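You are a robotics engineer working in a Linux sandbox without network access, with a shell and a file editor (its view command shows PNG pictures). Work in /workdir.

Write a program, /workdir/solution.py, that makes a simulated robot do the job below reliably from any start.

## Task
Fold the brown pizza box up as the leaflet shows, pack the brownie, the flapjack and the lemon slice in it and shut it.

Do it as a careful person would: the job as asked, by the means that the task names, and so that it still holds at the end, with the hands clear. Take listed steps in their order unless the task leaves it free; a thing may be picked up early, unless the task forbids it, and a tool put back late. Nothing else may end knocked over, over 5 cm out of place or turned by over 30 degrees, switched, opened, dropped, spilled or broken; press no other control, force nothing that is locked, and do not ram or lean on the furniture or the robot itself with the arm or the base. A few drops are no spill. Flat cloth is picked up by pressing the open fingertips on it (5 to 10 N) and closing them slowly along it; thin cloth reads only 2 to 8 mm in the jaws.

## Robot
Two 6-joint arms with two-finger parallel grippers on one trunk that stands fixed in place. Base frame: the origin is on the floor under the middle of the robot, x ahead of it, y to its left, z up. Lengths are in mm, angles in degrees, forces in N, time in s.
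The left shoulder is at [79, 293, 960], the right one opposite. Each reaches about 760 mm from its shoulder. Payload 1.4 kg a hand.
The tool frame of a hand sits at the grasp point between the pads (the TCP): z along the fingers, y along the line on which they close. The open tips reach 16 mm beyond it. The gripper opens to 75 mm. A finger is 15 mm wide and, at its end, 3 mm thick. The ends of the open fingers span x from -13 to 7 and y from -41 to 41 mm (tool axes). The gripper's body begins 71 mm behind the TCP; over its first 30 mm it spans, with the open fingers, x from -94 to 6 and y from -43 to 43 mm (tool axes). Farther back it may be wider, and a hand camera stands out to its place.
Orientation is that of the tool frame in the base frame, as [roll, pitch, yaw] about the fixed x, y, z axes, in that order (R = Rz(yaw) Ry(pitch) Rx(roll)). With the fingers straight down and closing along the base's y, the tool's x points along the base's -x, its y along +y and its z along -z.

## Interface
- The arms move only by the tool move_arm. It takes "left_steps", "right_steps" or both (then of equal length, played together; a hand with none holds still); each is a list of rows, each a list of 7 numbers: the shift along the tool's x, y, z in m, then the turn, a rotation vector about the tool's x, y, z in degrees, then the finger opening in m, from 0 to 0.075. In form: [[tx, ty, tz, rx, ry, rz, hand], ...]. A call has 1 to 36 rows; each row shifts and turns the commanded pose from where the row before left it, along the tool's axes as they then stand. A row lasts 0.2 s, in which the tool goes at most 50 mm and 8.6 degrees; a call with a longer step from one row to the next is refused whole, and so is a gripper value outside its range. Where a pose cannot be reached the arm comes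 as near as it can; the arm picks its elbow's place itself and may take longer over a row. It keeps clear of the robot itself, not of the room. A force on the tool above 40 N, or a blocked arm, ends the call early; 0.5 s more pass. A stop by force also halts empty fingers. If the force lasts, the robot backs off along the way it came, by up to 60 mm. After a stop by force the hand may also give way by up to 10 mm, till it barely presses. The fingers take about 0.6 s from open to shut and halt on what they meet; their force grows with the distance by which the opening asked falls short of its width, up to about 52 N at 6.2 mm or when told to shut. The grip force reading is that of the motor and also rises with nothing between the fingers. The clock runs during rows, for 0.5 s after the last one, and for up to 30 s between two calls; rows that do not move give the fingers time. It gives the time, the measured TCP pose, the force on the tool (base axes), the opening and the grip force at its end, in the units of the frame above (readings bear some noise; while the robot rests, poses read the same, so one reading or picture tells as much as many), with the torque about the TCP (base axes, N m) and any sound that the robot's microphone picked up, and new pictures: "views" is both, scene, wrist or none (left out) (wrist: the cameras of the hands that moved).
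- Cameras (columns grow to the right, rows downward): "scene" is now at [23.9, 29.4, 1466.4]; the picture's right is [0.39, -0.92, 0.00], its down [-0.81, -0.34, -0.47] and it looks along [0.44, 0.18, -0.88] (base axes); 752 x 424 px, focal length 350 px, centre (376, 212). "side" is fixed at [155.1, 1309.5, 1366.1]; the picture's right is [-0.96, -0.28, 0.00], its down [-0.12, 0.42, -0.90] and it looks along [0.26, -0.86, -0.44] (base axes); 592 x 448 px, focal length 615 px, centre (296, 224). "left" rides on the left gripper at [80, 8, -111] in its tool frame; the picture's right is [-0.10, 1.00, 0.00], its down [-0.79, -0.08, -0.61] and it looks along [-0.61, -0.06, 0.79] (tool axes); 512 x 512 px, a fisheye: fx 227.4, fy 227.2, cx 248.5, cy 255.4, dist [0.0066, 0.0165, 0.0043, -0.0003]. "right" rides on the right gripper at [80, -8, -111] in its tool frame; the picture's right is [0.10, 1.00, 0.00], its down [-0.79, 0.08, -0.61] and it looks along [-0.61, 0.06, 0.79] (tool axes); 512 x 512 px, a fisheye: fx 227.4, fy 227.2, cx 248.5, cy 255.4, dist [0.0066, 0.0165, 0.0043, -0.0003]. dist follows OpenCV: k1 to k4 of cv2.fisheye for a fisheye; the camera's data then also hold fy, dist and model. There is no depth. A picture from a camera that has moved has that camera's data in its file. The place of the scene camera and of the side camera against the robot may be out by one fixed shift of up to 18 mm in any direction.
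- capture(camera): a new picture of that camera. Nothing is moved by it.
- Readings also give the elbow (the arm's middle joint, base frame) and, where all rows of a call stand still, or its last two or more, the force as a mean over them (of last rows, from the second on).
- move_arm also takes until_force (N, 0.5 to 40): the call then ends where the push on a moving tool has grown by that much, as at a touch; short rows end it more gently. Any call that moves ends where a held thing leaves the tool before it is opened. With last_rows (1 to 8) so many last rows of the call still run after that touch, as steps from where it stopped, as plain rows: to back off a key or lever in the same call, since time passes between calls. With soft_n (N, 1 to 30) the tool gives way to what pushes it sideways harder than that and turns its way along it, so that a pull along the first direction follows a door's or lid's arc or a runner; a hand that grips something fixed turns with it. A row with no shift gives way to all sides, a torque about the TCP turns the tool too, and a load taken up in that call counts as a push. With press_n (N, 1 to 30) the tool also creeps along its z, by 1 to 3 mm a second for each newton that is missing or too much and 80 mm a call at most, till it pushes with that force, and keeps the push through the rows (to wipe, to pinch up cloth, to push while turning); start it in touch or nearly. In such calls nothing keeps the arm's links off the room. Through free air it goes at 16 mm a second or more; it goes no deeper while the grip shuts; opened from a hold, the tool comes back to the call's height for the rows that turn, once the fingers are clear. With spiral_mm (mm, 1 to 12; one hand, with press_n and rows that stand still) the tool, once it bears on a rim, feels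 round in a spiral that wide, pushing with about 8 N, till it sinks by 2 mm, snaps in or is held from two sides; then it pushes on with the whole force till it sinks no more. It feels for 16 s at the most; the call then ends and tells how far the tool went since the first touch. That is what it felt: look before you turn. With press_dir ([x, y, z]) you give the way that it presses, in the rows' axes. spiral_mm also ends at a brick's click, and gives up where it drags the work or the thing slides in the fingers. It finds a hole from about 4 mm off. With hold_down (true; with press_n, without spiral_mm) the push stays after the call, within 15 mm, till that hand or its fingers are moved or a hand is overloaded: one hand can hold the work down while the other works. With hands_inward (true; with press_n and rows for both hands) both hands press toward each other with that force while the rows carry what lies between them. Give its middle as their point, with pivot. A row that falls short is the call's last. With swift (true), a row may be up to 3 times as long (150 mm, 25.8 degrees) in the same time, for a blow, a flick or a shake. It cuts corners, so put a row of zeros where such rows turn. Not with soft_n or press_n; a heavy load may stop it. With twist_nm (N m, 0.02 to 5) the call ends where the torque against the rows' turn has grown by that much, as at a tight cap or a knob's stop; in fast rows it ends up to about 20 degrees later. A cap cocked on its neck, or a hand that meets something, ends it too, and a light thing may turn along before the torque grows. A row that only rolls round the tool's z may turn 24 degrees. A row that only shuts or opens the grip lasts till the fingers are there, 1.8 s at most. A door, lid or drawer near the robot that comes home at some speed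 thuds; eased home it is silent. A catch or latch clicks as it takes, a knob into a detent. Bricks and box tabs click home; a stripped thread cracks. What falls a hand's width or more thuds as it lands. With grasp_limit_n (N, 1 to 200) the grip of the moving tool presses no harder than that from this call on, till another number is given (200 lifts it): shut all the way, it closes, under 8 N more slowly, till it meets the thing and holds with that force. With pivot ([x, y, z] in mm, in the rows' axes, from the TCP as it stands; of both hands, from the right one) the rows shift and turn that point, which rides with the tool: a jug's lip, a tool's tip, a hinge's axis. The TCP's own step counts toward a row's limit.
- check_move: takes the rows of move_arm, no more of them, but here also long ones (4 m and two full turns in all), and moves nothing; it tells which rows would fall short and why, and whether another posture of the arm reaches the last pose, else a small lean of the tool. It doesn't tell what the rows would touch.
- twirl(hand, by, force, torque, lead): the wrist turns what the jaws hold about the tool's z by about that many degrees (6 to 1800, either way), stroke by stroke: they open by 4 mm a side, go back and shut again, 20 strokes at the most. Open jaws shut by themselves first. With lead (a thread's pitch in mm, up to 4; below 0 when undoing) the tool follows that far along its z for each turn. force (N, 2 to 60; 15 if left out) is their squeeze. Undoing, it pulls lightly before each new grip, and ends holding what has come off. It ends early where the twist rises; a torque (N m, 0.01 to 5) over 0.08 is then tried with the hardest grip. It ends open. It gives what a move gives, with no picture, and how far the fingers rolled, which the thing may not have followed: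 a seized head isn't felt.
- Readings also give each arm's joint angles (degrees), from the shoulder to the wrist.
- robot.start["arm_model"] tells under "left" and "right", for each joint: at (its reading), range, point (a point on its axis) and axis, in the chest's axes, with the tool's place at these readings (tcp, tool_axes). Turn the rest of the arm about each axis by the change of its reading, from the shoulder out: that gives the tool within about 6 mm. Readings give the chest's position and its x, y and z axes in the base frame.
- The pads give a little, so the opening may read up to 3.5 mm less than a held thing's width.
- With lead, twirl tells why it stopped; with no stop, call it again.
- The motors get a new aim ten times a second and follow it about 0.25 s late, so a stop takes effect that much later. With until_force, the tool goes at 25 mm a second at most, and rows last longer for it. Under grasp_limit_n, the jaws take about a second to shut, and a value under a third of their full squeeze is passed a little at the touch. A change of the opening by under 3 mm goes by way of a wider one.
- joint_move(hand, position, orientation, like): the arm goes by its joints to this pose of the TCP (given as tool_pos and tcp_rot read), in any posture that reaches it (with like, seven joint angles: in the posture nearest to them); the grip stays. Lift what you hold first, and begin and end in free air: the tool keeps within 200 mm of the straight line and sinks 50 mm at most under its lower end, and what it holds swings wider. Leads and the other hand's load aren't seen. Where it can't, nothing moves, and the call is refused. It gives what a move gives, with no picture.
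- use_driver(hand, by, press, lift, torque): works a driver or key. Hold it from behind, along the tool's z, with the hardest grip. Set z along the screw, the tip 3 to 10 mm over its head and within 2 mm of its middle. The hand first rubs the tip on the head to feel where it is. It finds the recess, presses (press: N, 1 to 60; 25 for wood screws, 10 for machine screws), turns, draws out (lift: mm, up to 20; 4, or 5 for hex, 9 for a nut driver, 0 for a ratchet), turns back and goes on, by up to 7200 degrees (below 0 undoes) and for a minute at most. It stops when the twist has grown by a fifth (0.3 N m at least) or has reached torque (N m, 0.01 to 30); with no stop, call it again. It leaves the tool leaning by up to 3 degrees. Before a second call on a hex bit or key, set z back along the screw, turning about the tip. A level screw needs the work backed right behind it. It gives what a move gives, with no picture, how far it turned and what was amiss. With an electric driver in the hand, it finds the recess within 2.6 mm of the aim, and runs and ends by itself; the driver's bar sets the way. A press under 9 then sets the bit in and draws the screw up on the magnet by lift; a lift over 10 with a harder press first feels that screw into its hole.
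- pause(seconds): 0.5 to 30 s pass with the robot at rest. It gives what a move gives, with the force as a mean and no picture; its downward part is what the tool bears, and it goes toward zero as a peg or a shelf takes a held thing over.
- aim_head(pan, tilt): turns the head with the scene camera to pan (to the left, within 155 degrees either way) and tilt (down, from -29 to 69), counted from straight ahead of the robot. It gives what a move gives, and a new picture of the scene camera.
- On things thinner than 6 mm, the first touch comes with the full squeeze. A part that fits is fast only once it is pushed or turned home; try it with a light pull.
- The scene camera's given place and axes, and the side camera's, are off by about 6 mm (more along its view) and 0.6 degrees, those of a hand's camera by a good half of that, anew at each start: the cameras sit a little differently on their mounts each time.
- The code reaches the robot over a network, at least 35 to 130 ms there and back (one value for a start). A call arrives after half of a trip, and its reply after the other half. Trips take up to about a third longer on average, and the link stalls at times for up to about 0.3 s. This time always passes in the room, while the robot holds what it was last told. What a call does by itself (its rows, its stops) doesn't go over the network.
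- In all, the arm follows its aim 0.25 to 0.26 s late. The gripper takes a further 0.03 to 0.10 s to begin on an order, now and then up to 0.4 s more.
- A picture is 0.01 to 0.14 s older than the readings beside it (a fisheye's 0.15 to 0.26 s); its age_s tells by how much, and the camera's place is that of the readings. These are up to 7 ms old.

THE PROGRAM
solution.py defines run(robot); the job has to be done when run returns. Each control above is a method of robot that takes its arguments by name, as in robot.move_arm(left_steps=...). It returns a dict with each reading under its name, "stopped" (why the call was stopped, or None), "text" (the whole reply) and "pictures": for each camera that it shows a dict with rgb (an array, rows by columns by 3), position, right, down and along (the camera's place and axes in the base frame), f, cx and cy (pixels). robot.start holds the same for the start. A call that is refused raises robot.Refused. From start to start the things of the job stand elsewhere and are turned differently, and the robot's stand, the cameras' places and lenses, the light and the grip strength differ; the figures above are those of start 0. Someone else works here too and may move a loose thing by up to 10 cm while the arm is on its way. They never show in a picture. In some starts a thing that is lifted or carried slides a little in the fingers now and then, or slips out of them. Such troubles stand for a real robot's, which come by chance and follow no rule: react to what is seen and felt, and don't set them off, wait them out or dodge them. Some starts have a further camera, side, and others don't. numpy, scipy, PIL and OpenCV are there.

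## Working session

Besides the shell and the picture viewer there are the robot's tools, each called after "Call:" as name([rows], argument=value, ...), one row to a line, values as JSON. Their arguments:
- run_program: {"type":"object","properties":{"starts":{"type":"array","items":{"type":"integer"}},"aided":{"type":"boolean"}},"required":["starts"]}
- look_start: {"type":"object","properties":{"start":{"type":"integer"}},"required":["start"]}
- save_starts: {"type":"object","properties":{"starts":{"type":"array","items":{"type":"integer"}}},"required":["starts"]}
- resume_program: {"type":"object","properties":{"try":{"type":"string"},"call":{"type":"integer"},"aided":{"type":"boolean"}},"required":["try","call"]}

Start 0 reads:
time_s: 0.0
left_tool_pos: [352.1, 178.9, 950.4]
left_tcp_rot: [-180.0, -0.1, 179.7]
left_contact_force: [-0.4, -0.3, -1.1]
left_torque: [-0.02, 0.03, 0.02]
left_finger_gap: 75.1
left_grasp_force: 0.0
left_joint angles: [19.9, 19.0, 0.0, 89.0, 72.0, 90.0, 19.6]
left_elbow: [162.2, 265.5, 1209.6]
right_tool_pos: [276.4, -438.6, 985.4]
right_tcp_rot: [-179.6, -0.8, 179.3]
right_contact_force: [-0.4, -1.0, 0.1]
right_torque: [0.0, 0.04, 0.0]
right_finger_gap: 74.8
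right_grasp_force: 0.0
right_joint angles: [-27.8, 5.5, 0.0, 97.8, 77.3, 90.7, -27.0]
right_elbow: [100.4, -320.1, 1222.6]
chest position: [-0.0, 0.1, 960.0]
chest axes: [[1.0, 0.0004, 0.0], [-0.0004, 1.0, 0.0], [0.0, 0.0, 1.0]]
head pan, tilt: [22.8, 61.8]
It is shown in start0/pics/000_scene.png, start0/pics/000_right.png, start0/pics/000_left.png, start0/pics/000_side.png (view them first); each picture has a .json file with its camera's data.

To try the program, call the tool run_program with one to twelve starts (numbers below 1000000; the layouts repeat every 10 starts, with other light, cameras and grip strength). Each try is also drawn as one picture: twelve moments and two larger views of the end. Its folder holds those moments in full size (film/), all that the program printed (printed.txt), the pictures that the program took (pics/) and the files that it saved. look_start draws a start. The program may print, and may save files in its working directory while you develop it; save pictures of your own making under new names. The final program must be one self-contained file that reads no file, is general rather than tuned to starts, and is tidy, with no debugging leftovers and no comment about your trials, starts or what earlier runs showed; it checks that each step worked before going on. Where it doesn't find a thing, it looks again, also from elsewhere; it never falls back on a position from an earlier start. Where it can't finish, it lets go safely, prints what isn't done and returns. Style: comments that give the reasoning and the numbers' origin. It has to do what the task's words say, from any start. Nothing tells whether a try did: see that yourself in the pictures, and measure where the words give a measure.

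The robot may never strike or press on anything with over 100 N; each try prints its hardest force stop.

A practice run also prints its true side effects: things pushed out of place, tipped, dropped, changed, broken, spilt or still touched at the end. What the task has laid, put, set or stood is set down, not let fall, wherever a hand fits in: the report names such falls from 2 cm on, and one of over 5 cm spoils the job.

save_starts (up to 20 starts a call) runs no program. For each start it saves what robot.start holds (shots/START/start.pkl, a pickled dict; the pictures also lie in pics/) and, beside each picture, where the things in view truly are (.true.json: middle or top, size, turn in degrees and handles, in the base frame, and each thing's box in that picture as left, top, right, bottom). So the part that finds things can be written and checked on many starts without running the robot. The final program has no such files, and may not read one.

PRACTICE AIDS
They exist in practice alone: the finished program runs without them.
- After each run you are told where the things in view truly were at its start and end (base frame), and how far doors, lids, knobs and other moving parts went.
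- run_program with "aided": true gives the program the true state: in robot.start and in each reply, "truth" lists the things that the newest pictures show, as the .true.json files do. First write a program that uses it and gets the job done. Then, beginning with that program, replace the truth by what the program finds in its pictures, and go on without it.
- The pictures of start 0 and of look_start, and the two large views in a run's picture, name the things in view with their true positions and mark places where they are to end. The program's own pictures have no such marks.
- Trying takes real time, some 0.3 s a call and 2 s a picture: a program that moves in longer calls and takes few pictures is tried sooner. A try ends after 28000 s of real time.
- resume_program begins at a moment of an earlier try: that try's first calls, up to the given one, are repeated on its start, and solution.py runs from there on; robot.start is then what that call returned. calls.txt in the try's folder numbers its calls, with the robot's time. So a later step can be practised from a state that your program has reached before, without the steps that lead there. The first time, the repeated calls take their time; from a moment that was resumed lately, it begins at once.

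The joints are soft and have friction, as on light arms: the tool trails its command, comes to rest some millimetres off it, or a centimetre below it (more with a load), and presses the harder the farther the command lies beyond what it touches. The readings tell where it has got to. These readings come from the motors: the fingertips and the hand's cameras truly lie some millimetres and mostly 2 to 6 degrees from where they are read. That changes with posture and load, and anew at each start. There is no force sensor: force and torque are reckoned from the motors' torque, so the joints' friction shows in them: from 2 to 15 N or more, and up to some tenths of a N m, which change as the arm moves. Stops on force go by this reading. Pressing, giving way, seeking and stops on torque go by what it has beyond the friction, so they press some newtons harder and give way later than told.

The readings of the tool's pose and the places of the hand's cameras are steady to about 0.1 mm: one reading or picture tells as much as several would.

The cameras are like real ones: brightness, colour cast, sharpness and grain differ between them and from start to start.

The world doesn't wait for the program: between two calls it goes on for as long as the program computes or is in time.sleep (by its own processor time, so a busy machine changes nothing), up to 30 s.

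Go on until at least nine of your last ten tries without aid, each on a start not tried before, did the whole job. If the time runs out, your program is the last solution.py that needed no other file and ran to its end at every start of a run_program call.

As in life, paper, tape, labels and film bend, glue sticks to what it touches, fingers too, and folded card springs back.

```bash
cd /workdir; ls -laR . | head -50; nproc; free -g; python3 -c "import numpy, scipy, cv2, PIL; print(numpy.__version__, scipy.__version__, cv2.__version__)"; cat start0/pics/*.json
```

```text
.:
total 16
drwxr-xr-x  4 agent agent 4096 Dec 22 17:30 .
drwxr-xr-x 22 root  root  4096 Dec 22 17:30 ..
drwxr-xr-x  2 agent agent 4096 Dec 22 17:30 pics
drwxr-xr-x  3 agent agent 4096 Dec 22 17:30 start0

./pics:
total 8
drwxr-xr-x 2 agent agent 4096 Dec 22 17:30 .
drwxr-xr-x 4 agent agent 4096 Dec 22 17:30 ..

./start0:
total 12
drwxr-xr-x 3 agent agent 4096 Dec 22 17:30 .
drwxr-xr-x 4 agent agent 4096 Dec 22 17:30 ..
drwxr-xr-x 2 agent agent 4096 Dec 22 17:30 pics

./start0/pics:
total 1316
drwxr-xr-x 2 agent agent   4096 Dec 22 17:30 .
drwxr-xr-x 3 agent agent   4096 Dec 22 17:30 ..
-rw-r--r-- 1 agent agent    272 Jan  1  1970 000_left.json
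-rw-r--r-- 1 agent agent 297636 Jan  1  1970 000_left.png
-rw-r--r-- 1 agent agent    273 Jan  1  1970 000_right.json
-rw-r--r-- 1 agent agent 295485 Jan  1  1970 000_right.png
-rw-r--r-- 1 agent agent    192 Jan  1  1970 000_scene.json
-rw-r--r-- 1 agent agent 377479 Jan  1  1970 000_scene.png
-rw-r--r-- 1 agent agent    197 Jan  1  1970 000_side.json
-rw-r--r-- 1 agent agent 340174 Jan  1  1970 000_side.png
2
               total        used        free      shared  buff/cache   available
Mem:               3           0           3           0           0           3
Swap:              0           0           0
2.3.5 1.16.1 4.12.0
{"position": [272.1, 187.9, 1061.0], "right": [0.1016, 0.9948, 0.0023], "down": [0.788, -0.0819, 0.6102], "along": [0.6073, -0.0602, -0.7922], "f": 227.4, "cx": 248.5, "cy": 255.4, "fy": 227.2, "dist": [0.0066, 0.0165, 0.0043, -0.0003], "model": "fisheye", "age_s": 0.179}{"position": [196.7, -444.7, 1097.2], "right": [-0.0865, 0.9963, -0.0027], "down": [0.7969, 0.0709, 0.5999], "along": [0.5979, 0.0497, -0.8001], "f": 227.4, "cx": 248.5, "cy": 255.4, "fy": 227.2, "dist": [0.0066, 0.0165, 0.0043, -0.0003], "model": "fisheye", "age_s": 0.25}{"position": [23.9, 29.4, 1466.4], "right": [0.3872, -0.922, 0.0], "down": [-0.8128, -0.3414, -0.472], "along": [0.4352, 0.1828, -0.8816], "f": 350.0, "cx": 376.0, "cy": 212.0, "age_s": 0.033}{"position": [155.1, 1309.5, 1366.1], "right": [-0.9588, -0.284, 0.0], "down": [-0.1236, 0.4172, -0.9004], "along": [0.2557, -0.8633, -0.4351], "f": 615.4, "cx": 296.0, "cy": 224.0, "age_s": 0.025}
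```

View /workdir/start0/pics/000_scene.png

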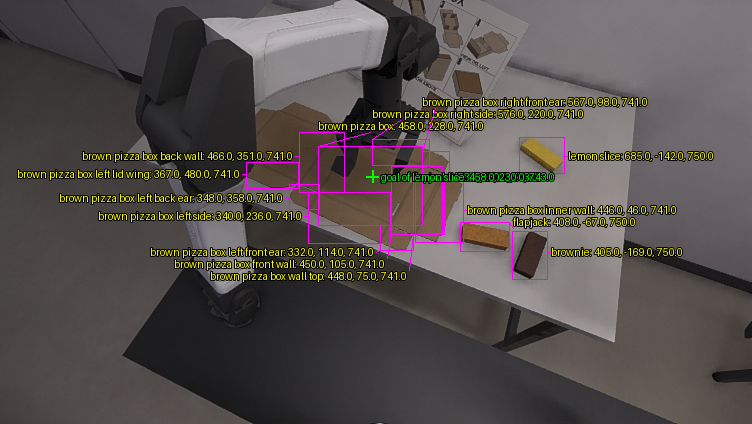

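View /workdir/start0/pics/000_right.png

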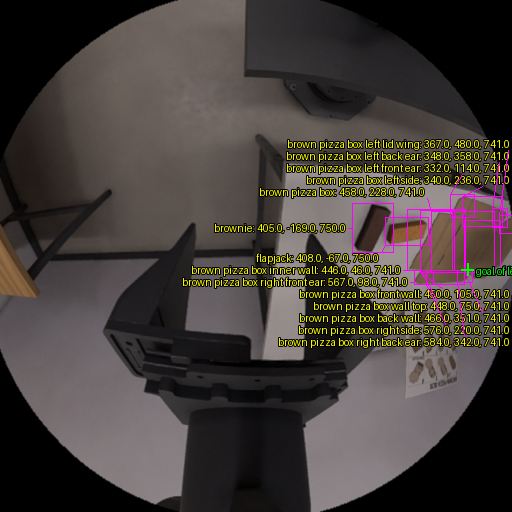

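View /workdir/start0/pics/000_left.png

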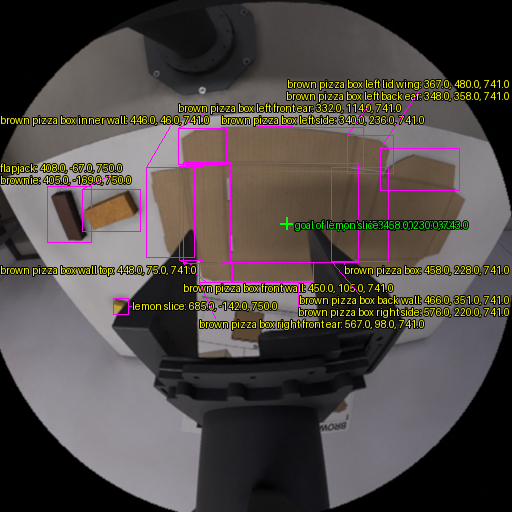

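View /workdir/start0/pics/000_side.png

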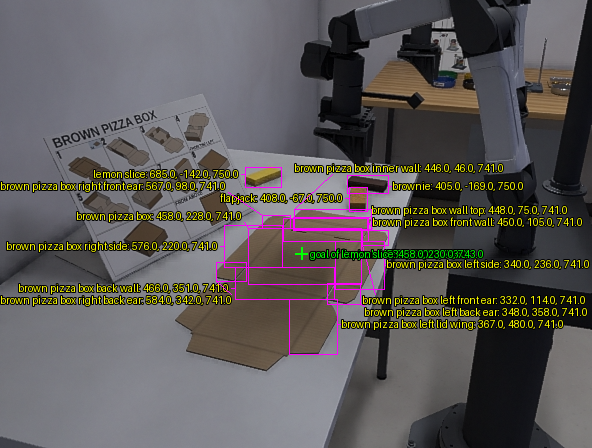

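Call:
save_starts(starts=[0,1,2,3,4,5,6,7,8,9,10,11,12,13,14,15,16,17,18,19])

```text
shots/0: start.pkl, pics/000_scene.true.json, pics/000_right.true.json, pics/000_left.true.json, pics/000_side.true.json
shots/1: start.pkl, pics/000_scene.true.json, pics/000_right.true.json, pics/000_left.true.json, pics/000_side.true.json
shots/2: start.pkl, pics/000_scene.true.json, pics/000_right.true.json, pics/000_left.true.json, pics/000_side.true.json
shots/3: start.pkl, pics/000_scene.true.json, pics/000_right.true.json, pics/000_left.true.json, pics/000_side.true.json
shots/4: start.pkl, pics/000_scene.true.json, pics/000_right.true.json, pics/000_left.true.json, pics/000_side.true.json
shots/5: start.pkl, pics/000_scene.true.json, pics/000_right.true.json, pics/000_left.true.json, pics/000_side.true.json
shots/6: start.pkl, pics/000_scene.true.json, pics/000_right.true.json, pics/000_left.true.json, pics/000_side.true.json
shots/7: start.pkl, pics/000_scene.true.json, pics/000_right.true.json, pics/000_left.true.json, pics/000_side.true.json
shots/8: start.pkl, pics/000_scene.true.json, pics/000_right.true.json, pics/000_left.true.json, pics/000_side.true.json
shots/9: start.pkl, pics/000_scene.true.json, pics/000_right.true.json, pics/000_left.true.json, pics/000_side.true.json
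shots/10: start.pkl, pics/000_scene.true.json, pics/000_right.true.json, pics/000_left.true.json, pics/000_side.true.json
shots/11: start.pkl, pics/000_scene.true.json, pics/000_right.true.json, pics/000_left.true.json, pics/000_side.true.json
shots/12: start.pkl, pics/000_scene.true.json, pics/000_right.true.json, pics/000_left.true.json, pics/000_side.true.json
shots/13: start.pkl, pics/000_scene.true.json, pics/000_right.true.json, pics/000_left.true.json, pics/000_side.true.json
shots/14: start.pkl, pics/000_scene.true.json, pics/000_right.true.json, pics/000_left.true.json, pics/000_side.true.json
shots/15: start.pkl, pics/000_scene.true.json, pics/000_right.true.json, pics/000_left.true.json, pics/000_side.true.json
shots/16: start.pkl, pics/000_scene.true.json, pics/000_right.true.json, pics/000_left.true.json, pics/000_side.true.json
shots/17: start.pkl, pics/000_scene.true.json, pics/000_right.true.json, pics/000_left.true.json, pics/000_side.true.json
shots/18: start.pkl, pics/000_scene.true.json, pics/000_right.true.json, pics/000_left.true.json, pics/000_side.true.json
shots/19: start.pkl, pics/000_scene.true.json, pics/000_right.true.json, pics/000_left.true.json, pics/000_side.true.json
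```

```bash
cd /workdir; ls shots/0 shots/0/pics; cat shots/0/pics/000_side.true.json; echo; cat shots/0/pics/000_scene.true.json; echo; python3 -c "
import pickle
d=pickle.load(open('shots/0/start.pkl','rb'))
for k,v in d.items():
    if k=='pictures':
        for c,p in v.items(): print(c,{a:(b.shape if hasattr(b,'shape') else b) for a,b in p.items()})
    else: print(k,repr(v))
"
```

```text
shots/0:
pics
start.pkl

shots/0/pics:
000_left.json
000_left.png
000_left.true.json
000_right.json
000_right.png
000_right.true.json
000_scene.json
000_scene.png
000_scene.true.json
000_side.json
000_side.png
000_side.true.json
{"time_s": 0.0, "things": [{"name": "brown pizza box", "centre": [458.0, 228.0, 741.0], "size": [183.0, 193.0, 3.0], "yaw": -4.0, "tilt": 0, "foot_top_z": [740.0, 743.0], "box": [248, 228, 361, 284]}, {"name": "brownie", "centre": [405.0, -169.0, 750.0], "size": [100.0, 40.0, 21.0], "yaw": -7.0, "tilt": 0, "foot_top_z": [740.0, 761.0], "box": [347, 175, 388, 193]}, {"name": "brown pizza box inside", "top": [458.0, 230.0, 743.0], "size": [156.0, 156.0], "yaw": -4.0}, {"name": "flapjack", "centre": [408.0, -67.0, 750.0], "size": [100.0, 40.0, 21.0], "yaw": -80.0, "tilt": 0, "foot_top_z": [740.0, 761.0], "box": [349, 187, 367, 211]}, {"name": "lemon slice", "centre": [685.0, -142.0, 750.0], "size": [100.0, 40.0, 21.0], "yaw": 64.0, "tilt": 0, "foot_top_z": [740.0, 761.0], "box": [245, 167, 281, 187]}, {"name": "brown pizza box left side", "centre": [340.0, 236.0, 741.0], "moves": "turns", "axis": [0.07, 1.0, 0.0], "pivot": [367.0, 234.0, 741.0], "now": 0.0, "shut_open": [90.0, 0.0], "box": [335, 241, 384, 289]}, {"name": "brown pizza box left front ear", "centre": [332.0, 114.0, 741.0], "handles": [[341.0, 91.0, 741.0]], "moves": "turns", "axis": [-1.0, 0.07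, 0.0], "pivot": [333.0, 143.0, 741.0], "now": -0.0, "shut_open": [90.0, 0.0], "box": [362, 230, 388, 245]}, {"name": "brown pizza box front wall", "centre": [450.0, 105.0, 741.0], "moves": "turns", "axis": [-1.0, 0.07, 0.0], "pivot": [451.0, 132.0, 741.0], "now": -0.0, "shut_open": [90.0, 0.0], "box": [283, 218, 368, 241]}, {"name": "brown pizza box wall top", "centre": [448.0, 75.0, 741.0], "moves": "turns", "axis": [-1.0, 0.07, 0.0], "pivot": [448.0, 79.0, 741.0], "now": -0.0, "shut_open": [90.0, 0.0], "box": [293, 217, 367, 230]}, {"name": "brown pizza box inner wall", "centre": [446.0, 46.0, 741.0], "handles": [[444.0, 28.0, 741.0]], "moves": "turns", "axis": [-1.0, 0.07, 0.0], "pivot": [447.0, 72.0, 741.0], "now": -0.0, "shut_open": [90.0, 0.0], "box": [294, 209, 371, 229]}, {"name": "brown pizza box left back ear", "centre": [348.0, 358.0, 741.0], "handles": [[360.0, 380.0, 741.0]], "moves": "turns", "axis": [1.0, -0.07, 0.0], "pivot": [346.0, 329.0, 741.0], "now": 0.0, "shut_open": [90.0, 0.0], "box": [327, 283, 360, 304]}, {"name": "brown pizza box back wall", "centre": [466.0, 351.0, 741.0], "moves": "turns", "axis": [1.0, -0.07, 0.0], "pivot": [464.0, 325.0, 741.0], "now": -0.0, "shut_open": [90.0, 0.0], "box": [235, 267, 334, 299]}, {"name": "brown pizza box right side", "centre": [576.0, 220.0, 741.0], "moves": "turns", "axis": [-0.07, -1.0, 0.0], "pivot": [549.0, 222.0, 741.0], "now": 0.0, "shut_open": [90.0, 0.0], "box": [224, 225, 282, 267]}, {"name": "brown pizza box right front ear", "centre": [567.0, 98.0, 741.0], "handles": [[562.0, 76.0, 741.0]], "moves": "turns", "axis": [-1.0, 0.07, 0.0], "pivot": [570.0, 127.0, 741.0], "now": -0.0, "shut_open": [90.0, 0.0], "box": [262, 215, 290, 228]}, {"name": "brown pizza box right back ear", "centre": [584.0,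 342.0, 741.0], "handles": [[581.0, 365.0, 741.0]], "moves": "turns", "axis": [1.0, -0.07, 0.0], "pivot": [583.0, 313.0, 741.0], "now": 0.0, "shut_open": [90.0, 0.0], "box": [216, 262, 246, 281]}, {"name": "brown pizza box left lid wing", "centre": [367.0, 480.0, 741.0], "handles": [[352.0, 493.0, 741.0]], "moves": "turns", "axis": [0.07, 1.0, 0.0], "pivot": [387.0, 475.0, 741.0], "now": 0.0, "shut_open": [90.0, 0.0], "box": [289, 299, 337, 354]}]}
{"time_s": 0.0, "things": [{"name": "brown pizza box", "centre": [458.0, 228.0, 741.0], "size": [183.0, 193.0, 3.0], "yaw": -4.0, "tilt": 0, "foot_top_z": [740.0, 743.0], "box": [318, 146, 422, 225]}, {"name": "brownie", "centre": [405.0, -169.0, 750.0], "size": [100.0, 40.0, 21.0], "yaw": -7.0, "tilt": 0, "foot_top_z": [740.0, 761.0], "box": [512, 231, 547, 279]}, {"name": "brown pizza box inside", "top": [458.0, 230.0, 743.0], "size": [156.0, 156.0], "yaw": -4.0}, {"name": "flapjack", "centre": [408.0, -67.0, 750.0], "size": [100.0, 40.0, 21.0], "yaw": -80.0, "tilt": 0, "foot_top_z": [740.0, 761.0], "box": [460, 222, 509, 251]}, {"name": "lemon slice", "centre": [685.0, -142.0, 750.0], "size": [100.0, 40.0, 21.0], "yaw": 64.0, "tilt": 0, "foot_top_z": [740.0, 761.0], "box": [519, 137, 564, 173]}, {"name": "brown pizza box left side", "centre": [340.0, 236.0, 741.0], "moves": "turns", "axis": [0.07, 1.0, 0.0], "pivot": [367.0, 234.0, 741.0], "now": 0.0, "shut_open": [90.0, 0.0], "box": [308, 192, 390, 243]}, {"name": "brown pizza box left front ear", "centre": [332.0, 114.0, 741.0], "handles": [[341.0, 91.0, 741.0]], "moves": "turns", "axis": [-1.0, 0.07, 0.0], "pivot": [333.0, 143.0, 741.0], "now": -0.0, "shut_open": [90.0, 0.0], "box": [380, 225, 413, 250]}, {"name": "brown pizza box front wall", "centre": [450.0, 105.0, 741.0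], "moves": "turns", "axis": [-1.0, 0.07, 0.0], "pivot": [451.0, 132.0, 741.0], "now": -0.0, "shut_open": [90.0, 0.0], "box": [391, 166, 442, 234]}, {"name": "brown pizza box wall top", "centre": [448.0, 75.0, 741.0], "moves": "turns", "axis": [-1.0, 0.07, 0.0], "pivot": [448.0, 79.0, 741.0], "now": -0.0, "shut_open": [90.0, 0.0], "box": [413, 174, 444, 234]}, {"name": "brown pizza box inner wall", "centre": [446.0, 46.0, 741.0], "handles": [[444.0, 28.0, 741.0]], "moves": "turns", "axis": [-1.0, 0.07, 0.0], "pivot": [447.0, 72.0, 741.0], "now": -0.0, "shut_open": [90.0, 0.0], "box": [415, 175, 463, 242]}, {"name": "brown pizza box left back ear", "centre": [348.0, 358.0, 741.0], "handles": [[360.0, 380.0, 741.0]], "moves": "turns", "axis": [1.0, -0.07, 0.0], "pivot": [346.0, 329.0, 741.0], "now": 0.0, "shut_open": [90.0, 0.0], "box": [289, 184, 319, 209]}, {"name": "brown pizza box back wall", "centre": [466.0, 351.0, 741.0], "moves": "turns", "axis": [1.0, -0.07, 0.0], "pivot": [464.0, 325.0, 741.0], "now": -0.0, "shut_open": [90.0, 0.0], "box": [299, 132, 344, 192]}, {"name": "brown pizza box right side", "centre": [576.0, 220.0, 741.0], "moves": "turns", "axis": [-0.07, -1.0, 0.0], "pivot": [549.0, 222.0, 741.0], "now": 0.0, "shut_open": [90.0, 0.0], "box": [372, 139, 429, 165]}, {"name": "brown pizza box right front ear", "centre": [567.0, 98.0, 741.0], "handles": [[562.0, 76.0, 741.0]], "moves": "turns", "axis": [-1.0, 0.07, 0.0], "pivot": [570.0, 127.0, 741.0], "now": -0.0, "shut_open": [90.0, 0.0], "box": [422, 151, 449, 173]}, {"name": "brown pizza box right back ear", "centre": [584.0, 342.0, 741.0], "handles": [[581.0, 365.0, 741.0]], "moves": "turns", "axis": [1.0, -0.07, 0.0], "pivot": [583.0, 313.0, 741.0], "now": 0.0, "shut_open": [90.0, 0.0]}, {"name": "brown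 pizza box left lid wing", "centre": [367.0, 480.0, 741.0], "handles": [[352.0, 493.0, 741.0]], "moves": "turns", "axis": [0.07, 1.0, 0.0], "pivot": [387.0, 475.0, 741.0], "now": 0.0, "shut_open": [90.0, 0.0], "box": [246, 162, 298, 188]}]}
stopped None
text 'time_s: 0.0\nleft_tool_pos: [352.1, 178.9, 950.4]\nleft_tcp_rot: [-180.0, -0.1, 179.7]\nleft_contact_force: [-0.4, -0.3, -1.1]\nleft_torque: [-0.02, 0.03, 0.02]\nleft_finger_gap: 75.1\nleft_grasp_force: 0.0\nleft_joint angles: [19.9, 19.0, 0.0, 89.0, 72.0, 90.0, 19.6]\nleft_elbow: [162.2, 265.5, 1209.6]\nright_tool_pos: [276.4, -438.6, 985.4]\nright_tcp_rot: [-179.6, -0.8, 179.3]\nright_contact_force: [-0.4, -1.0, 0.1]\nright_torque: [0.0, 0.04, 0.0]\nright_finger_gap: 74.8\nright_grasp_force: 0.0\nright_joint angles: [-27.8, 5.5, 0.0, 97.8, 77.3, 90.7, -27.0]\nright_elbow: [100.4, -320.1, 1222.6]\nchest position: [-0.0, 0.1, 960.0]\nchest axes: [[1.0, 0.0004, 0.0], [-0.0004, 1.0, 0.0], [0.0, 0.0, 1.0]]\nhead pan, tilt: [22.8, 61.8]'
time_s 0.0
left_tool_pos [352.1, 178.9, 950.4]
left_tcp_rot [-180.0, -0.1, 179.7]
left_contact_force [-0.4, -0.3, -1.1]
left_torque [-0.02, 0.03, 0.02]
left_finger_gap 75.1
left_grasp_force 0.0
left_joint angles [19.9, 19.0, 0.0, 89.0, 72.0, 90.0, 19.6]
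left_elbow [162.2, 265.5, 1209.6]
right_tool_pos [276.4, -438.6, 985.4]
right_tcp_rot [-179.6, -0.8, 179.3]
right_contact_force [-0.4, -1.0, 0.1]
right_torque [0.0, 0.04, 0.0]
right_finger_gap 74.8
right_grasp_force 0.0
right_joint angles [-27.8, 5.5, 0.0, 97.8, 77.3, 90.7, -27.0]
right_elbow [100.4, -320.1, 1222.6]
chest position [-0.0, 0.1, 960.0]
chest axes [[1.0, 0.0004, 0.0], [-0.0004, 1.0, 0.0], [0.0, 0.0, 1.0]]
head pan, tilt [22.8, 61.8]
scene {'position': (3,), 'right': (3,), 'down': (3,), 'along': (3,), 'f': 350.0, 'cx': 376.0, 'cy': 212.0, 'age_s': 0.033, 'rgb': (424, 752, 3)}
right {'position': (3,), 'right': (3,), 'down': (3,), 'along': (3,), 'f': 227.4, 'cx': 248.5, 'cy': 255.4, 'fy': 227.2, 'dist': (4,), 'model': 'fisheye', 'age_s': 0.25, 'rgb': (512, 512, 3)}
left {'position': (3,), 'right': (3,), 'down': (3,), 'along': (3,), 'f': 227.4, 'cx': 248.5, 'cy': 255.4, 'fy': 227.2, 'dist': (4,), 'model': 'fisheye', 'age_s': 0.179, 'rgb': (512, 512, 3)}
side {'position': (3,), 'right': (3,), 'down': (3,), 'along': (3,), 'f': 615.4, 'cx': 296.0, 'cy': 224.0, 'age_s': 0.025, 'rgb': (448, 592, 3)}
arm_model {'left': {'at': [19.91, 19.05, 0.0, 89.0, 72.04, 90.01, 19.58], 'range': [[-148.0, 173.0], [-88.0, 118.0], [0.0, 0.0], [2.0, 175.0], [-88.0, 88.0], [2.0, 178.0], [-118.0, 118.0]], 'point': [[60.0, 300.0, -40.9], [78.8, 293.2, 0.0], [78.8, 293.2, 0.0], [159.8, 263.8, 249.5], [396.3, 178.2, 230.7], [433.3, 164.8, 156.6], [396.2, 178.3, 121.4]], 'axis': [[0.0, 0.0, -1.0], [0.3405, 0.9403, 0.0], [0.0, 0.0, 0.0], [0.3405, 0.9403, 0.0], [0.3405, 0.9403, 0.0], [0.9403, -0.3405, -0.0015], [0.0014, -0.0007, 1.0]], 'slides': [False, False, False, False, False, False, False], 'tcp': [352.0, 178.6, -9.6], 'tool_axes': [[-1.0, 0.0057, 0.0014], [0.0057, 1.0, 0.0007], [-0.0014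, 0.0007, -1.0]]}, 'right': {'at': [-27.77, 5.5, 0.0, 97.76, 77.31, 90.7, -27.03], 'range': [[-148.0, 173.0], [-88.0, 118.0], [0.0, 0.0], [2.0, 175.0], [-88.0, 88.0], [2.0, 178.0], [-118.0, 118.0]], 'point': [[60.0, -300.0, -40.9], [77.7, -309.3, 0.0], [77.7, -309.3, 0.0], [100.1, -321.1, 262.8], [323.3, -438.6, 265.0], [357.5, -456.7, 190.6], [322.1, -438.5, 155.7]], 'axis': [[0.0, 0.0, 1.0], [0.466, 0.8848, 0.0], [0.0, 0.0, 0.0], [0.466, 0.8848, 0.0], [0.466, 0.8848, 0.0], [-0.8848, 0.466, 0.0098], [-0.0144, -0.0062, -0.9999]], 'slides': [False, False, False, False, False, False, False], 'tcp': [276.2, -438.8, 25.4], 'tool_axes': [[-0.9998, 0.0129, 0.0143], [0.0128, 0.9999, -0.0064], [-0.0144, -0.0062, -0.9999]]}}
```

```bash
cd /workdir; mkdir -p tmp; python3 -c "
import pickle, json, numpy as np, cv2
ims=[]
for s in range(20):
    d=pickle.load(open(f'shots/{s}/start.pkl','rb'))
    T={}
    for c in d['pictures']:
        for t in json.load(open(f'shots/{s}/pics/000_{c}.true.json'))['things']: T[t['name']]=t
    print(s, list(d['pictures']), d['left_tool_pos'], d['right_tool_pos'], d['head pan, tilt'], d['chest position'])
    for n in ['brown pizza box','brown pizza box inside','brownie','flapjack','lemon slice']:
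        t=T.get(n)
        if t: print('    ',n,t.get('centre',t.get('top')),t['size'],t['yaw'])
    print('    ',[n for n in T if not n.startswith('brown pizza') and n not in ('brownie','flapjack','lemon slice')])
    if s<10: ims.append(d['pictures']['scene']['rgb'])
ims=[np.hstack(ims[i:i+2]) for i in range(0,10,2)]
cv2.imwrite('tmp/scenes.png',np.vstack(ims)[:,:,::-1])
d=pickle.load(open(f'shots/0/start.pkl','rb'))
im=d['pictures']['side']['rgb']
cv2.imwrite('tmp/side0.png',cv2.resize(im,None,fx=2.5,fy=2.5,interpolation=cv2.INTER_CUBIC)[:,:,::-1])
"
```

```text
0 ['scene', 'right', 'left', 'side'] [352.1, 178.9, 950.4] [276.4, -438.6, 985.4] [22.8, 61.8] [-0.0, 0.1, 960.0]
     brown pizza box [458.0, 228.0, 741.0] [183.0, 193.0, 3.0] -4.0
     brown pizza box inside [458.0, 230.0, 743.0] [156.0, 156.0] -4.0
     brownie [405.0, -169.0, 750.0] [100.0, 40.0, 21.0] -7.0
     flapjack [408.0, -67.0, 750.0] [100.0, 40.0, 21.0] -80.0
     lemon slice [685.0, -142.0, 750.0] [100.0, 40.0, 21.0] 64.0
     []
1 ['scene', 'right', 'left', 'side'] [314.5, 104.9, 951.7] [355.8, -246.6, 974.1] [17.0, 50.8] [-0.1, -0.0, 960.1]
     brown pizza box [496.0, 136.0, 741.0] [183.0, 193.0, 3.0] 2.0
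     brown pizza box inside [496.0, 137.0, 743.0] [156.0, 156.0] 2.0
     brownie [418.0, -224.0, 750.0] [100.0, 40.0, 21.0] 92.0
     flapjack [545.0, -190.0, 750.0] [100.0, 40.0, 21.0] 36.0
     lemon slice [711.0, -198.0, 750.0] [100.0, 40.0, 21.0] 18.0
     []
2 ['scene', 'right', 'left', 'side'] [264.6, 68.8, 975.7] [294.3, -261.6, 949.7] [-21.6, 59.2] [0.0, -0.1, 960.0]
     brown pizza box [497.0, 46.0, 741.0] [183.0, 193.0, 3.0] 17.0
     brown pizza box inside [497.0, 48.0, 743.0] [156.0, 156.0] 17.0
     brownie [374.0, -317.0, 750.0] [100.0, 40.0, 21.0] 42.0
     flapjack [518.0, -269.0, 750.0] [100.0, 40.0, 21.0] 28.0
     lemon slice [666.0, -298.0, 750.0] [100.0, 40.0, 21.0] 90.0
     []
3 ['scene', 'right', 'left', 'side'] [265.0, 53.0, 971.3] [325.2, -221.9, 973.0] [4.3, 60.5] [-0.0, 0.0, 960.1]
     brown pizza box [457.0, 71.0, 741.0] [183.0, 193.0, 3.0] 22.0
     brown pizza box inside [456.0, 73.0, 743.0] [156.0, 156.0] 22.0
     brownie [300.0, -272.0, 750.0] [100.0, 40.0, 21.0] 165.0
     flapjack [467.0, -188.0, 750.0] [100.0, 40.0, 21.0] -166.0
     lemon slice [460.0, -303.0, 750.0] [100.0, 40.0, 21.0] -168.0
     []
4 ['scene', 'right', 'left', 'side'] [354.8, 173.6, 950.2] [256.5, -467.5, 997.2] [-11.2, 62.2] [-0.1, 0.1, 960.2]
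     brown pizza box [389.0, 133.0, 741.0] [183.0, 193.0, 3.0] -11.0
     brown pizza box inside [389.0, 135.0, 743.0] [156.0, 156.0] -11.0
     brownie [327.0, -165.0, 750.0] [100.0, 40.0, 21.0] 137.0
     flapjack [475.0, -177.0, 750.0] [100.0, 40.0, 21.0] 128.0
     lemon slice [594.0, -144.0, 750.0] [100.0, 40.0, 21.0] 126.0
     []
5 ['scene', 'right', 'left', 'side'] [303.0, 252.6, 949.6] [292.3, -409.2, 983.3] [14.6, 63.2] [0.2, 0.2, 959.9]
     brown pizza box [479.0, 292.0, 741.0] [183.0, 193.0, 3.0] 21.0
     brown pizza box inside [479.0, 294.0, 743.0] [156.0, 156.0] 21.0
     brownie [408.0, -150.0, 750.0] [100.0, 40.0, 21.0] -4.0
     flapjack [396.0, -24.0, 750.0] [100.0, 40.0, 21.0] -55.0
     lemon slice [528.0, -44.0, 750.0] [100.0, 40.0, 21.0] 160.0
     []
6 ['scene', 'right', 'left', 'side'] [325.7, 77.1, 950.5] [227.0, -499.4, 1013.2] [-15.3, 48.2] [-0.1, 0.1, 960.0]
     brown pizza box [492.0, 44.0, 741.0] [183.0, 193.0, 3.0] 18.0
     brown pizza box inside [492.0, 46.0, 743.0] [156.0, 156.0] 18.0
     brownie [371.0, -211.0, 750.0] [100.0, 40.0, 21.0] 83.0
     flapjack [484.0, -273.0, 750.0] [100.0, 40.0, 21.0] -77.0
     lemon slice [611.0, -240.0, 750.0] [100.0, 40.0, 21.0] 16.0
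     []
7 ['scene', 'right', 'left', 'side'] [338.3, 202.4, 972.1] [360.3, -469.3, 951.8] [6.0, 52.4] [0.0, 0.2, 960.1]
     brown pizza box [444.0, 280.0, 741.0] [183.0, 193.0, 3.0] 12.0
     brown pizza box inside [444.0, 282.0, 743.0] [156.0, 156.0] 12.0
     brownie [331.0, -145.0, 750.0] [100.0, 40.0, 21.0] -84.0
     flapjack [580.0, -145.0, 750.0] [100.0, 40.0, 21.0] -82.0
     lemon slice [432.0, -47.0, 750.0] [100.0, 40.0, 21.0] 159.0
     []
8 ['scene', 'right', 'left', 'side'] [370.4, 254.1, 950.8] [353.2, -486.6, 951.9] [-7.9, 51.7] [-0.0, 0.1, 960.0]
     brown pizza box [457.0, 251.0, 741.0] [183.0, 193.0, 3.0] -16.0
     brown pizza box inside [457.0, 253.0, 743.0] [156.0, 156.0] -16.0
     brownie [398.0, -256.0, 750.0] [100.0, 40.0, 21.0] -160.0
     flapjack [479.0, -40.0, 750.0] [100.0, 40.0, 21.0] 124.0
     lemon slice [634.0, -75.0, 750.0] [100.0, 40.0, 21.0] -105.0
     []
9 ['scene', 'right', 'left', 'side'] [260.7, 74.9, 1016.5] [319.3, -528.2, 951.4] [3.4, 59.0] [0.2, 0.1, 960.0]
     brown pizza box [522.0, 115.0, 741.0] [183.0, 193.0, 3.0] 9.0
     brown pizza box inside [521.0, 116.0, 743.0] [156.0, 156.0] 9.0
     brownie [409.0, -139.0, 750.0] [100.0, 40.0, 21.0] -82.0
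     flapjack [564.0, -153.0, 750.0] [100.0, 40.0, 21.0] -129.0
     lemon slice [704.0, -135.0, 750.0] [100.0, 40.0, 21.0] -87.0
     []
10 ['scene', 'right', 'left', 'side'] [358.0, 165.5, 950.8] [309.6, -118.2, 951.4] [9.4, 58.8] [0.0, -0.0, 960.0]
     brown pizza box [458.0, 228.0, 741.0] [183.0, 193.0, 3.0] -4.0
     brown pizza box inside [458.0, 230.0, 743.0] [156.0, 156.0] -4.0
     brownie [405.0, -169.0, 750.0] [100.0, 40.0, 21.0] -7.0
     flapjack [408.0, -67.0, 750.0] [100.0, 40.0, 21.0] -80.0
     lemon slice [685.0, -143.0, 750.0] [100.0, 40.0, 21.0] 64.0
     []
11 ['scene', 'right', 'left', 'side'] [266.1, 51.6, 953.5] [377.6, -243.5, 950.6] [-4.4, 54.3] [-0.0, -0.1, 959.9]
     brown pizza box [496.0, 136.0, 741.0] [183.0, 193.0, 3.0] 2.0
     brown pizza box inside [496.0, 137.0, 743.0] [156.0, 156.0] 2.0
     brownie [418.0, -224.0, 750.0] [100.0, 40.0, 21.0] 92.0
     flapjack [545.0, -190.0, 750.0] [100.0, 40.0, 21.0] 36.0
     lemon slice [711.0, -198.0, 750.0] [100.0, 40.0, 21.0] 18.0
     []
12 ['scene', 'right', 'left', 'side'] [272.0, 26.1, 952.0] [309.3, -244.6, 1026.5] [-21.0, 58.1] [-0.2, -0.1, 960.0]
     brown pizza box [497.0, 46.0, 741.0] [183.0, 193.0, 3.0] 17.0
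     brown pizza box inside [497.0, 48.0, 743.0] [156.0, 156.0] 17.0
     brownie [374.0, -317.0, 750.0] [100.0, 40.0, 21.0] 42.0
     flapjack [518.0, -269.0, 750.0] [100.0, 40.0, 21.0] 28.0
     lemon slice [666.0, -298.0, 750.0] [100.0, 40.0, 21.0] 90.0
     []
13 ['scene', 'right', 'left', 'side'] [265.7, 62.7, 970.7] [321.2, -227.6, 950.1] [-16.8, 62.6] [0.1, -0.0, 960.0]
     brown pizza box [457.0, 71.0, 741.0] [183.0, 193.0, 3.0] 22.0
     brown pizza box inside [456.0, 73.0, 743.0] [156.0, 156.0] 22.0
     brownie [300.0, -272.0, 750.0] [100.0, 40.0, 21.0] 165.0
     flapjack [467.0, -188.0, 750.0] [100.0, 40.0, 21.0] -166.0
     lemon slice [460.0, -303.0, 750.0] [100.0, 40.0, 21.0] -168.0
     []
14 ['scene', 'right', 'left', 'side'] [315.0, 102.0, 950.8] [257.7, -469.5, 1001.9] [19.7, 57.1] [0.2, 0.0, 960.1]
     brown pizza box [389.0, 133.0, 741.0] [183.0, 193.0, 3.0] -11.0
     brown pizza box inside [389.0, 135.0, 743.0] [156.0, 156.0] -11.0
     brownie [327.0, -164.0, 750.0] [100.0, 40.0, 21.0] 137.0
     flapjack [475.0, -177.0, 750.0] [100.0, 40.0, 21.0] 128.0
     lemon slice [594.0, -144.0, 750.0] [100.0, 40.0, 21.0] 126.0
     []
15 ['scene', 'right', 'left', 'side'] [282.9, 175.8, 994.8] [319.8, -86.4, 950.9] [11.8, 55.3] [-0.2, 0.0, 960.2]
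     brown pizza box [479.0, 292.0, 741.0] [183.0, 193.0, 3.0] 21.0
     brown pizza box inside [479.0, 294.0, 743.0] [156.0, 156.0] 21.0
     brownie [408.0, -150.0, 750.0] [100.0, 40.0, 21.0] -4.0
     flapjack [396.0, -24.0, 750.0] [100.0, 40.0, 21.0] -55.0
     lemon slice [528.0, -44.0, 750.0] [100.0, 40.0, 21.0] 160.0
     []
16 ['scene', 'right', 'left', 'side'] [266.1, 47.8, 953.0] [331.3, -213.4, 950.1] [10.9, 51.5] [0.0, -0.2, 960.0]
     brown pizza box [492.0, 44.0, 741.0] [183.0, 193.0, 3.0] 18.0
     brown pizza box inside [492.0, 46.0, 743.0] [156.0, 156.0] 18.0
     brownie [371.0, -211.0, 750.0] [100.0, 40.0, 21.0] 83.0
     flapjack [484.0, -273.0, 750.0] [100.0, 40.0, 21.0] -77.0
     lemon slice [611.0, -240.0, 750.0] [100.0, 40.0, 21.0] 16.0
     []
17 ['scene', 'right', 'left', 'side'] [321.7, 230.5, 983.0] [289.3, -423.3, 1004.0] [28.4, 61.9] [0.0, -0.0, 959.9]
     brown pizza box [445.0, 280.0, 741.0] [183.0, 193.0, 3.0] 12.0
     brown pizza box inside [444.0, 282.0, 743.0] [156.0, 156.0] 12.0
     brownie [331.0, -145.0, 750.0] [100.0, 40.0, 21.0] -84.0
     flapjack [580.0, -146.0, 750.0] [100.0, 40.0, 21.0] -82.0
     lemon slice [432.0, -47.0, 750.0] [100.0, 40.0, 21.0] 159.0
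     []
18 ['scene', 'right', 'left', 'side'] [345.3, 193.0, 951.1] [280.5, -433.1, 997.6] [8.3, 56.4] [-0.1, -0.3, 960.1]
     brown pizza box [457.0, 251.0, 741.0] [183.0, 193.0, 3.0] -16.0
     brown pizza box inside [457.0, 253.0, 743.0] [156.0, 156.0] -16.0
     brownie [398.0, -256.0, 750.0] [100.0, 40.0, 21.0] -160.0
     flapjack [479.0, -40.0, 750.0] [100.0, 40.0, 21.0] 124.0
     lemon slice [634.0, -75.0, 750.0] [100.0, 40.0, 21.0] -105.0
     []
19 ['scene', 'right', 'left', 'side'] [313.5, 108.5, 951.0] [258.6, -467.0, 969.0] [-7.7, 55.2] [0.1, 0.2, 959.9]
     brown pizza box [522.0, 115.0, 741.0] [183.0, 193.0, 3.0] 9.0
     brown pizza box inside [521.0, 116.0, 743.0] [156.0, 156.0] 9.0
     brownie [409.0, -139.0, 750.0] [100.0, 40.0, 21.0] -82.0
     flapjack [564.0, -153.0, 750.0] [100.0, 40.0, 21.0] -129.0
     lemon slice [704.0, -135.0, 750.0] [100.0, 40.0, 21.0] -87.0
     []
```

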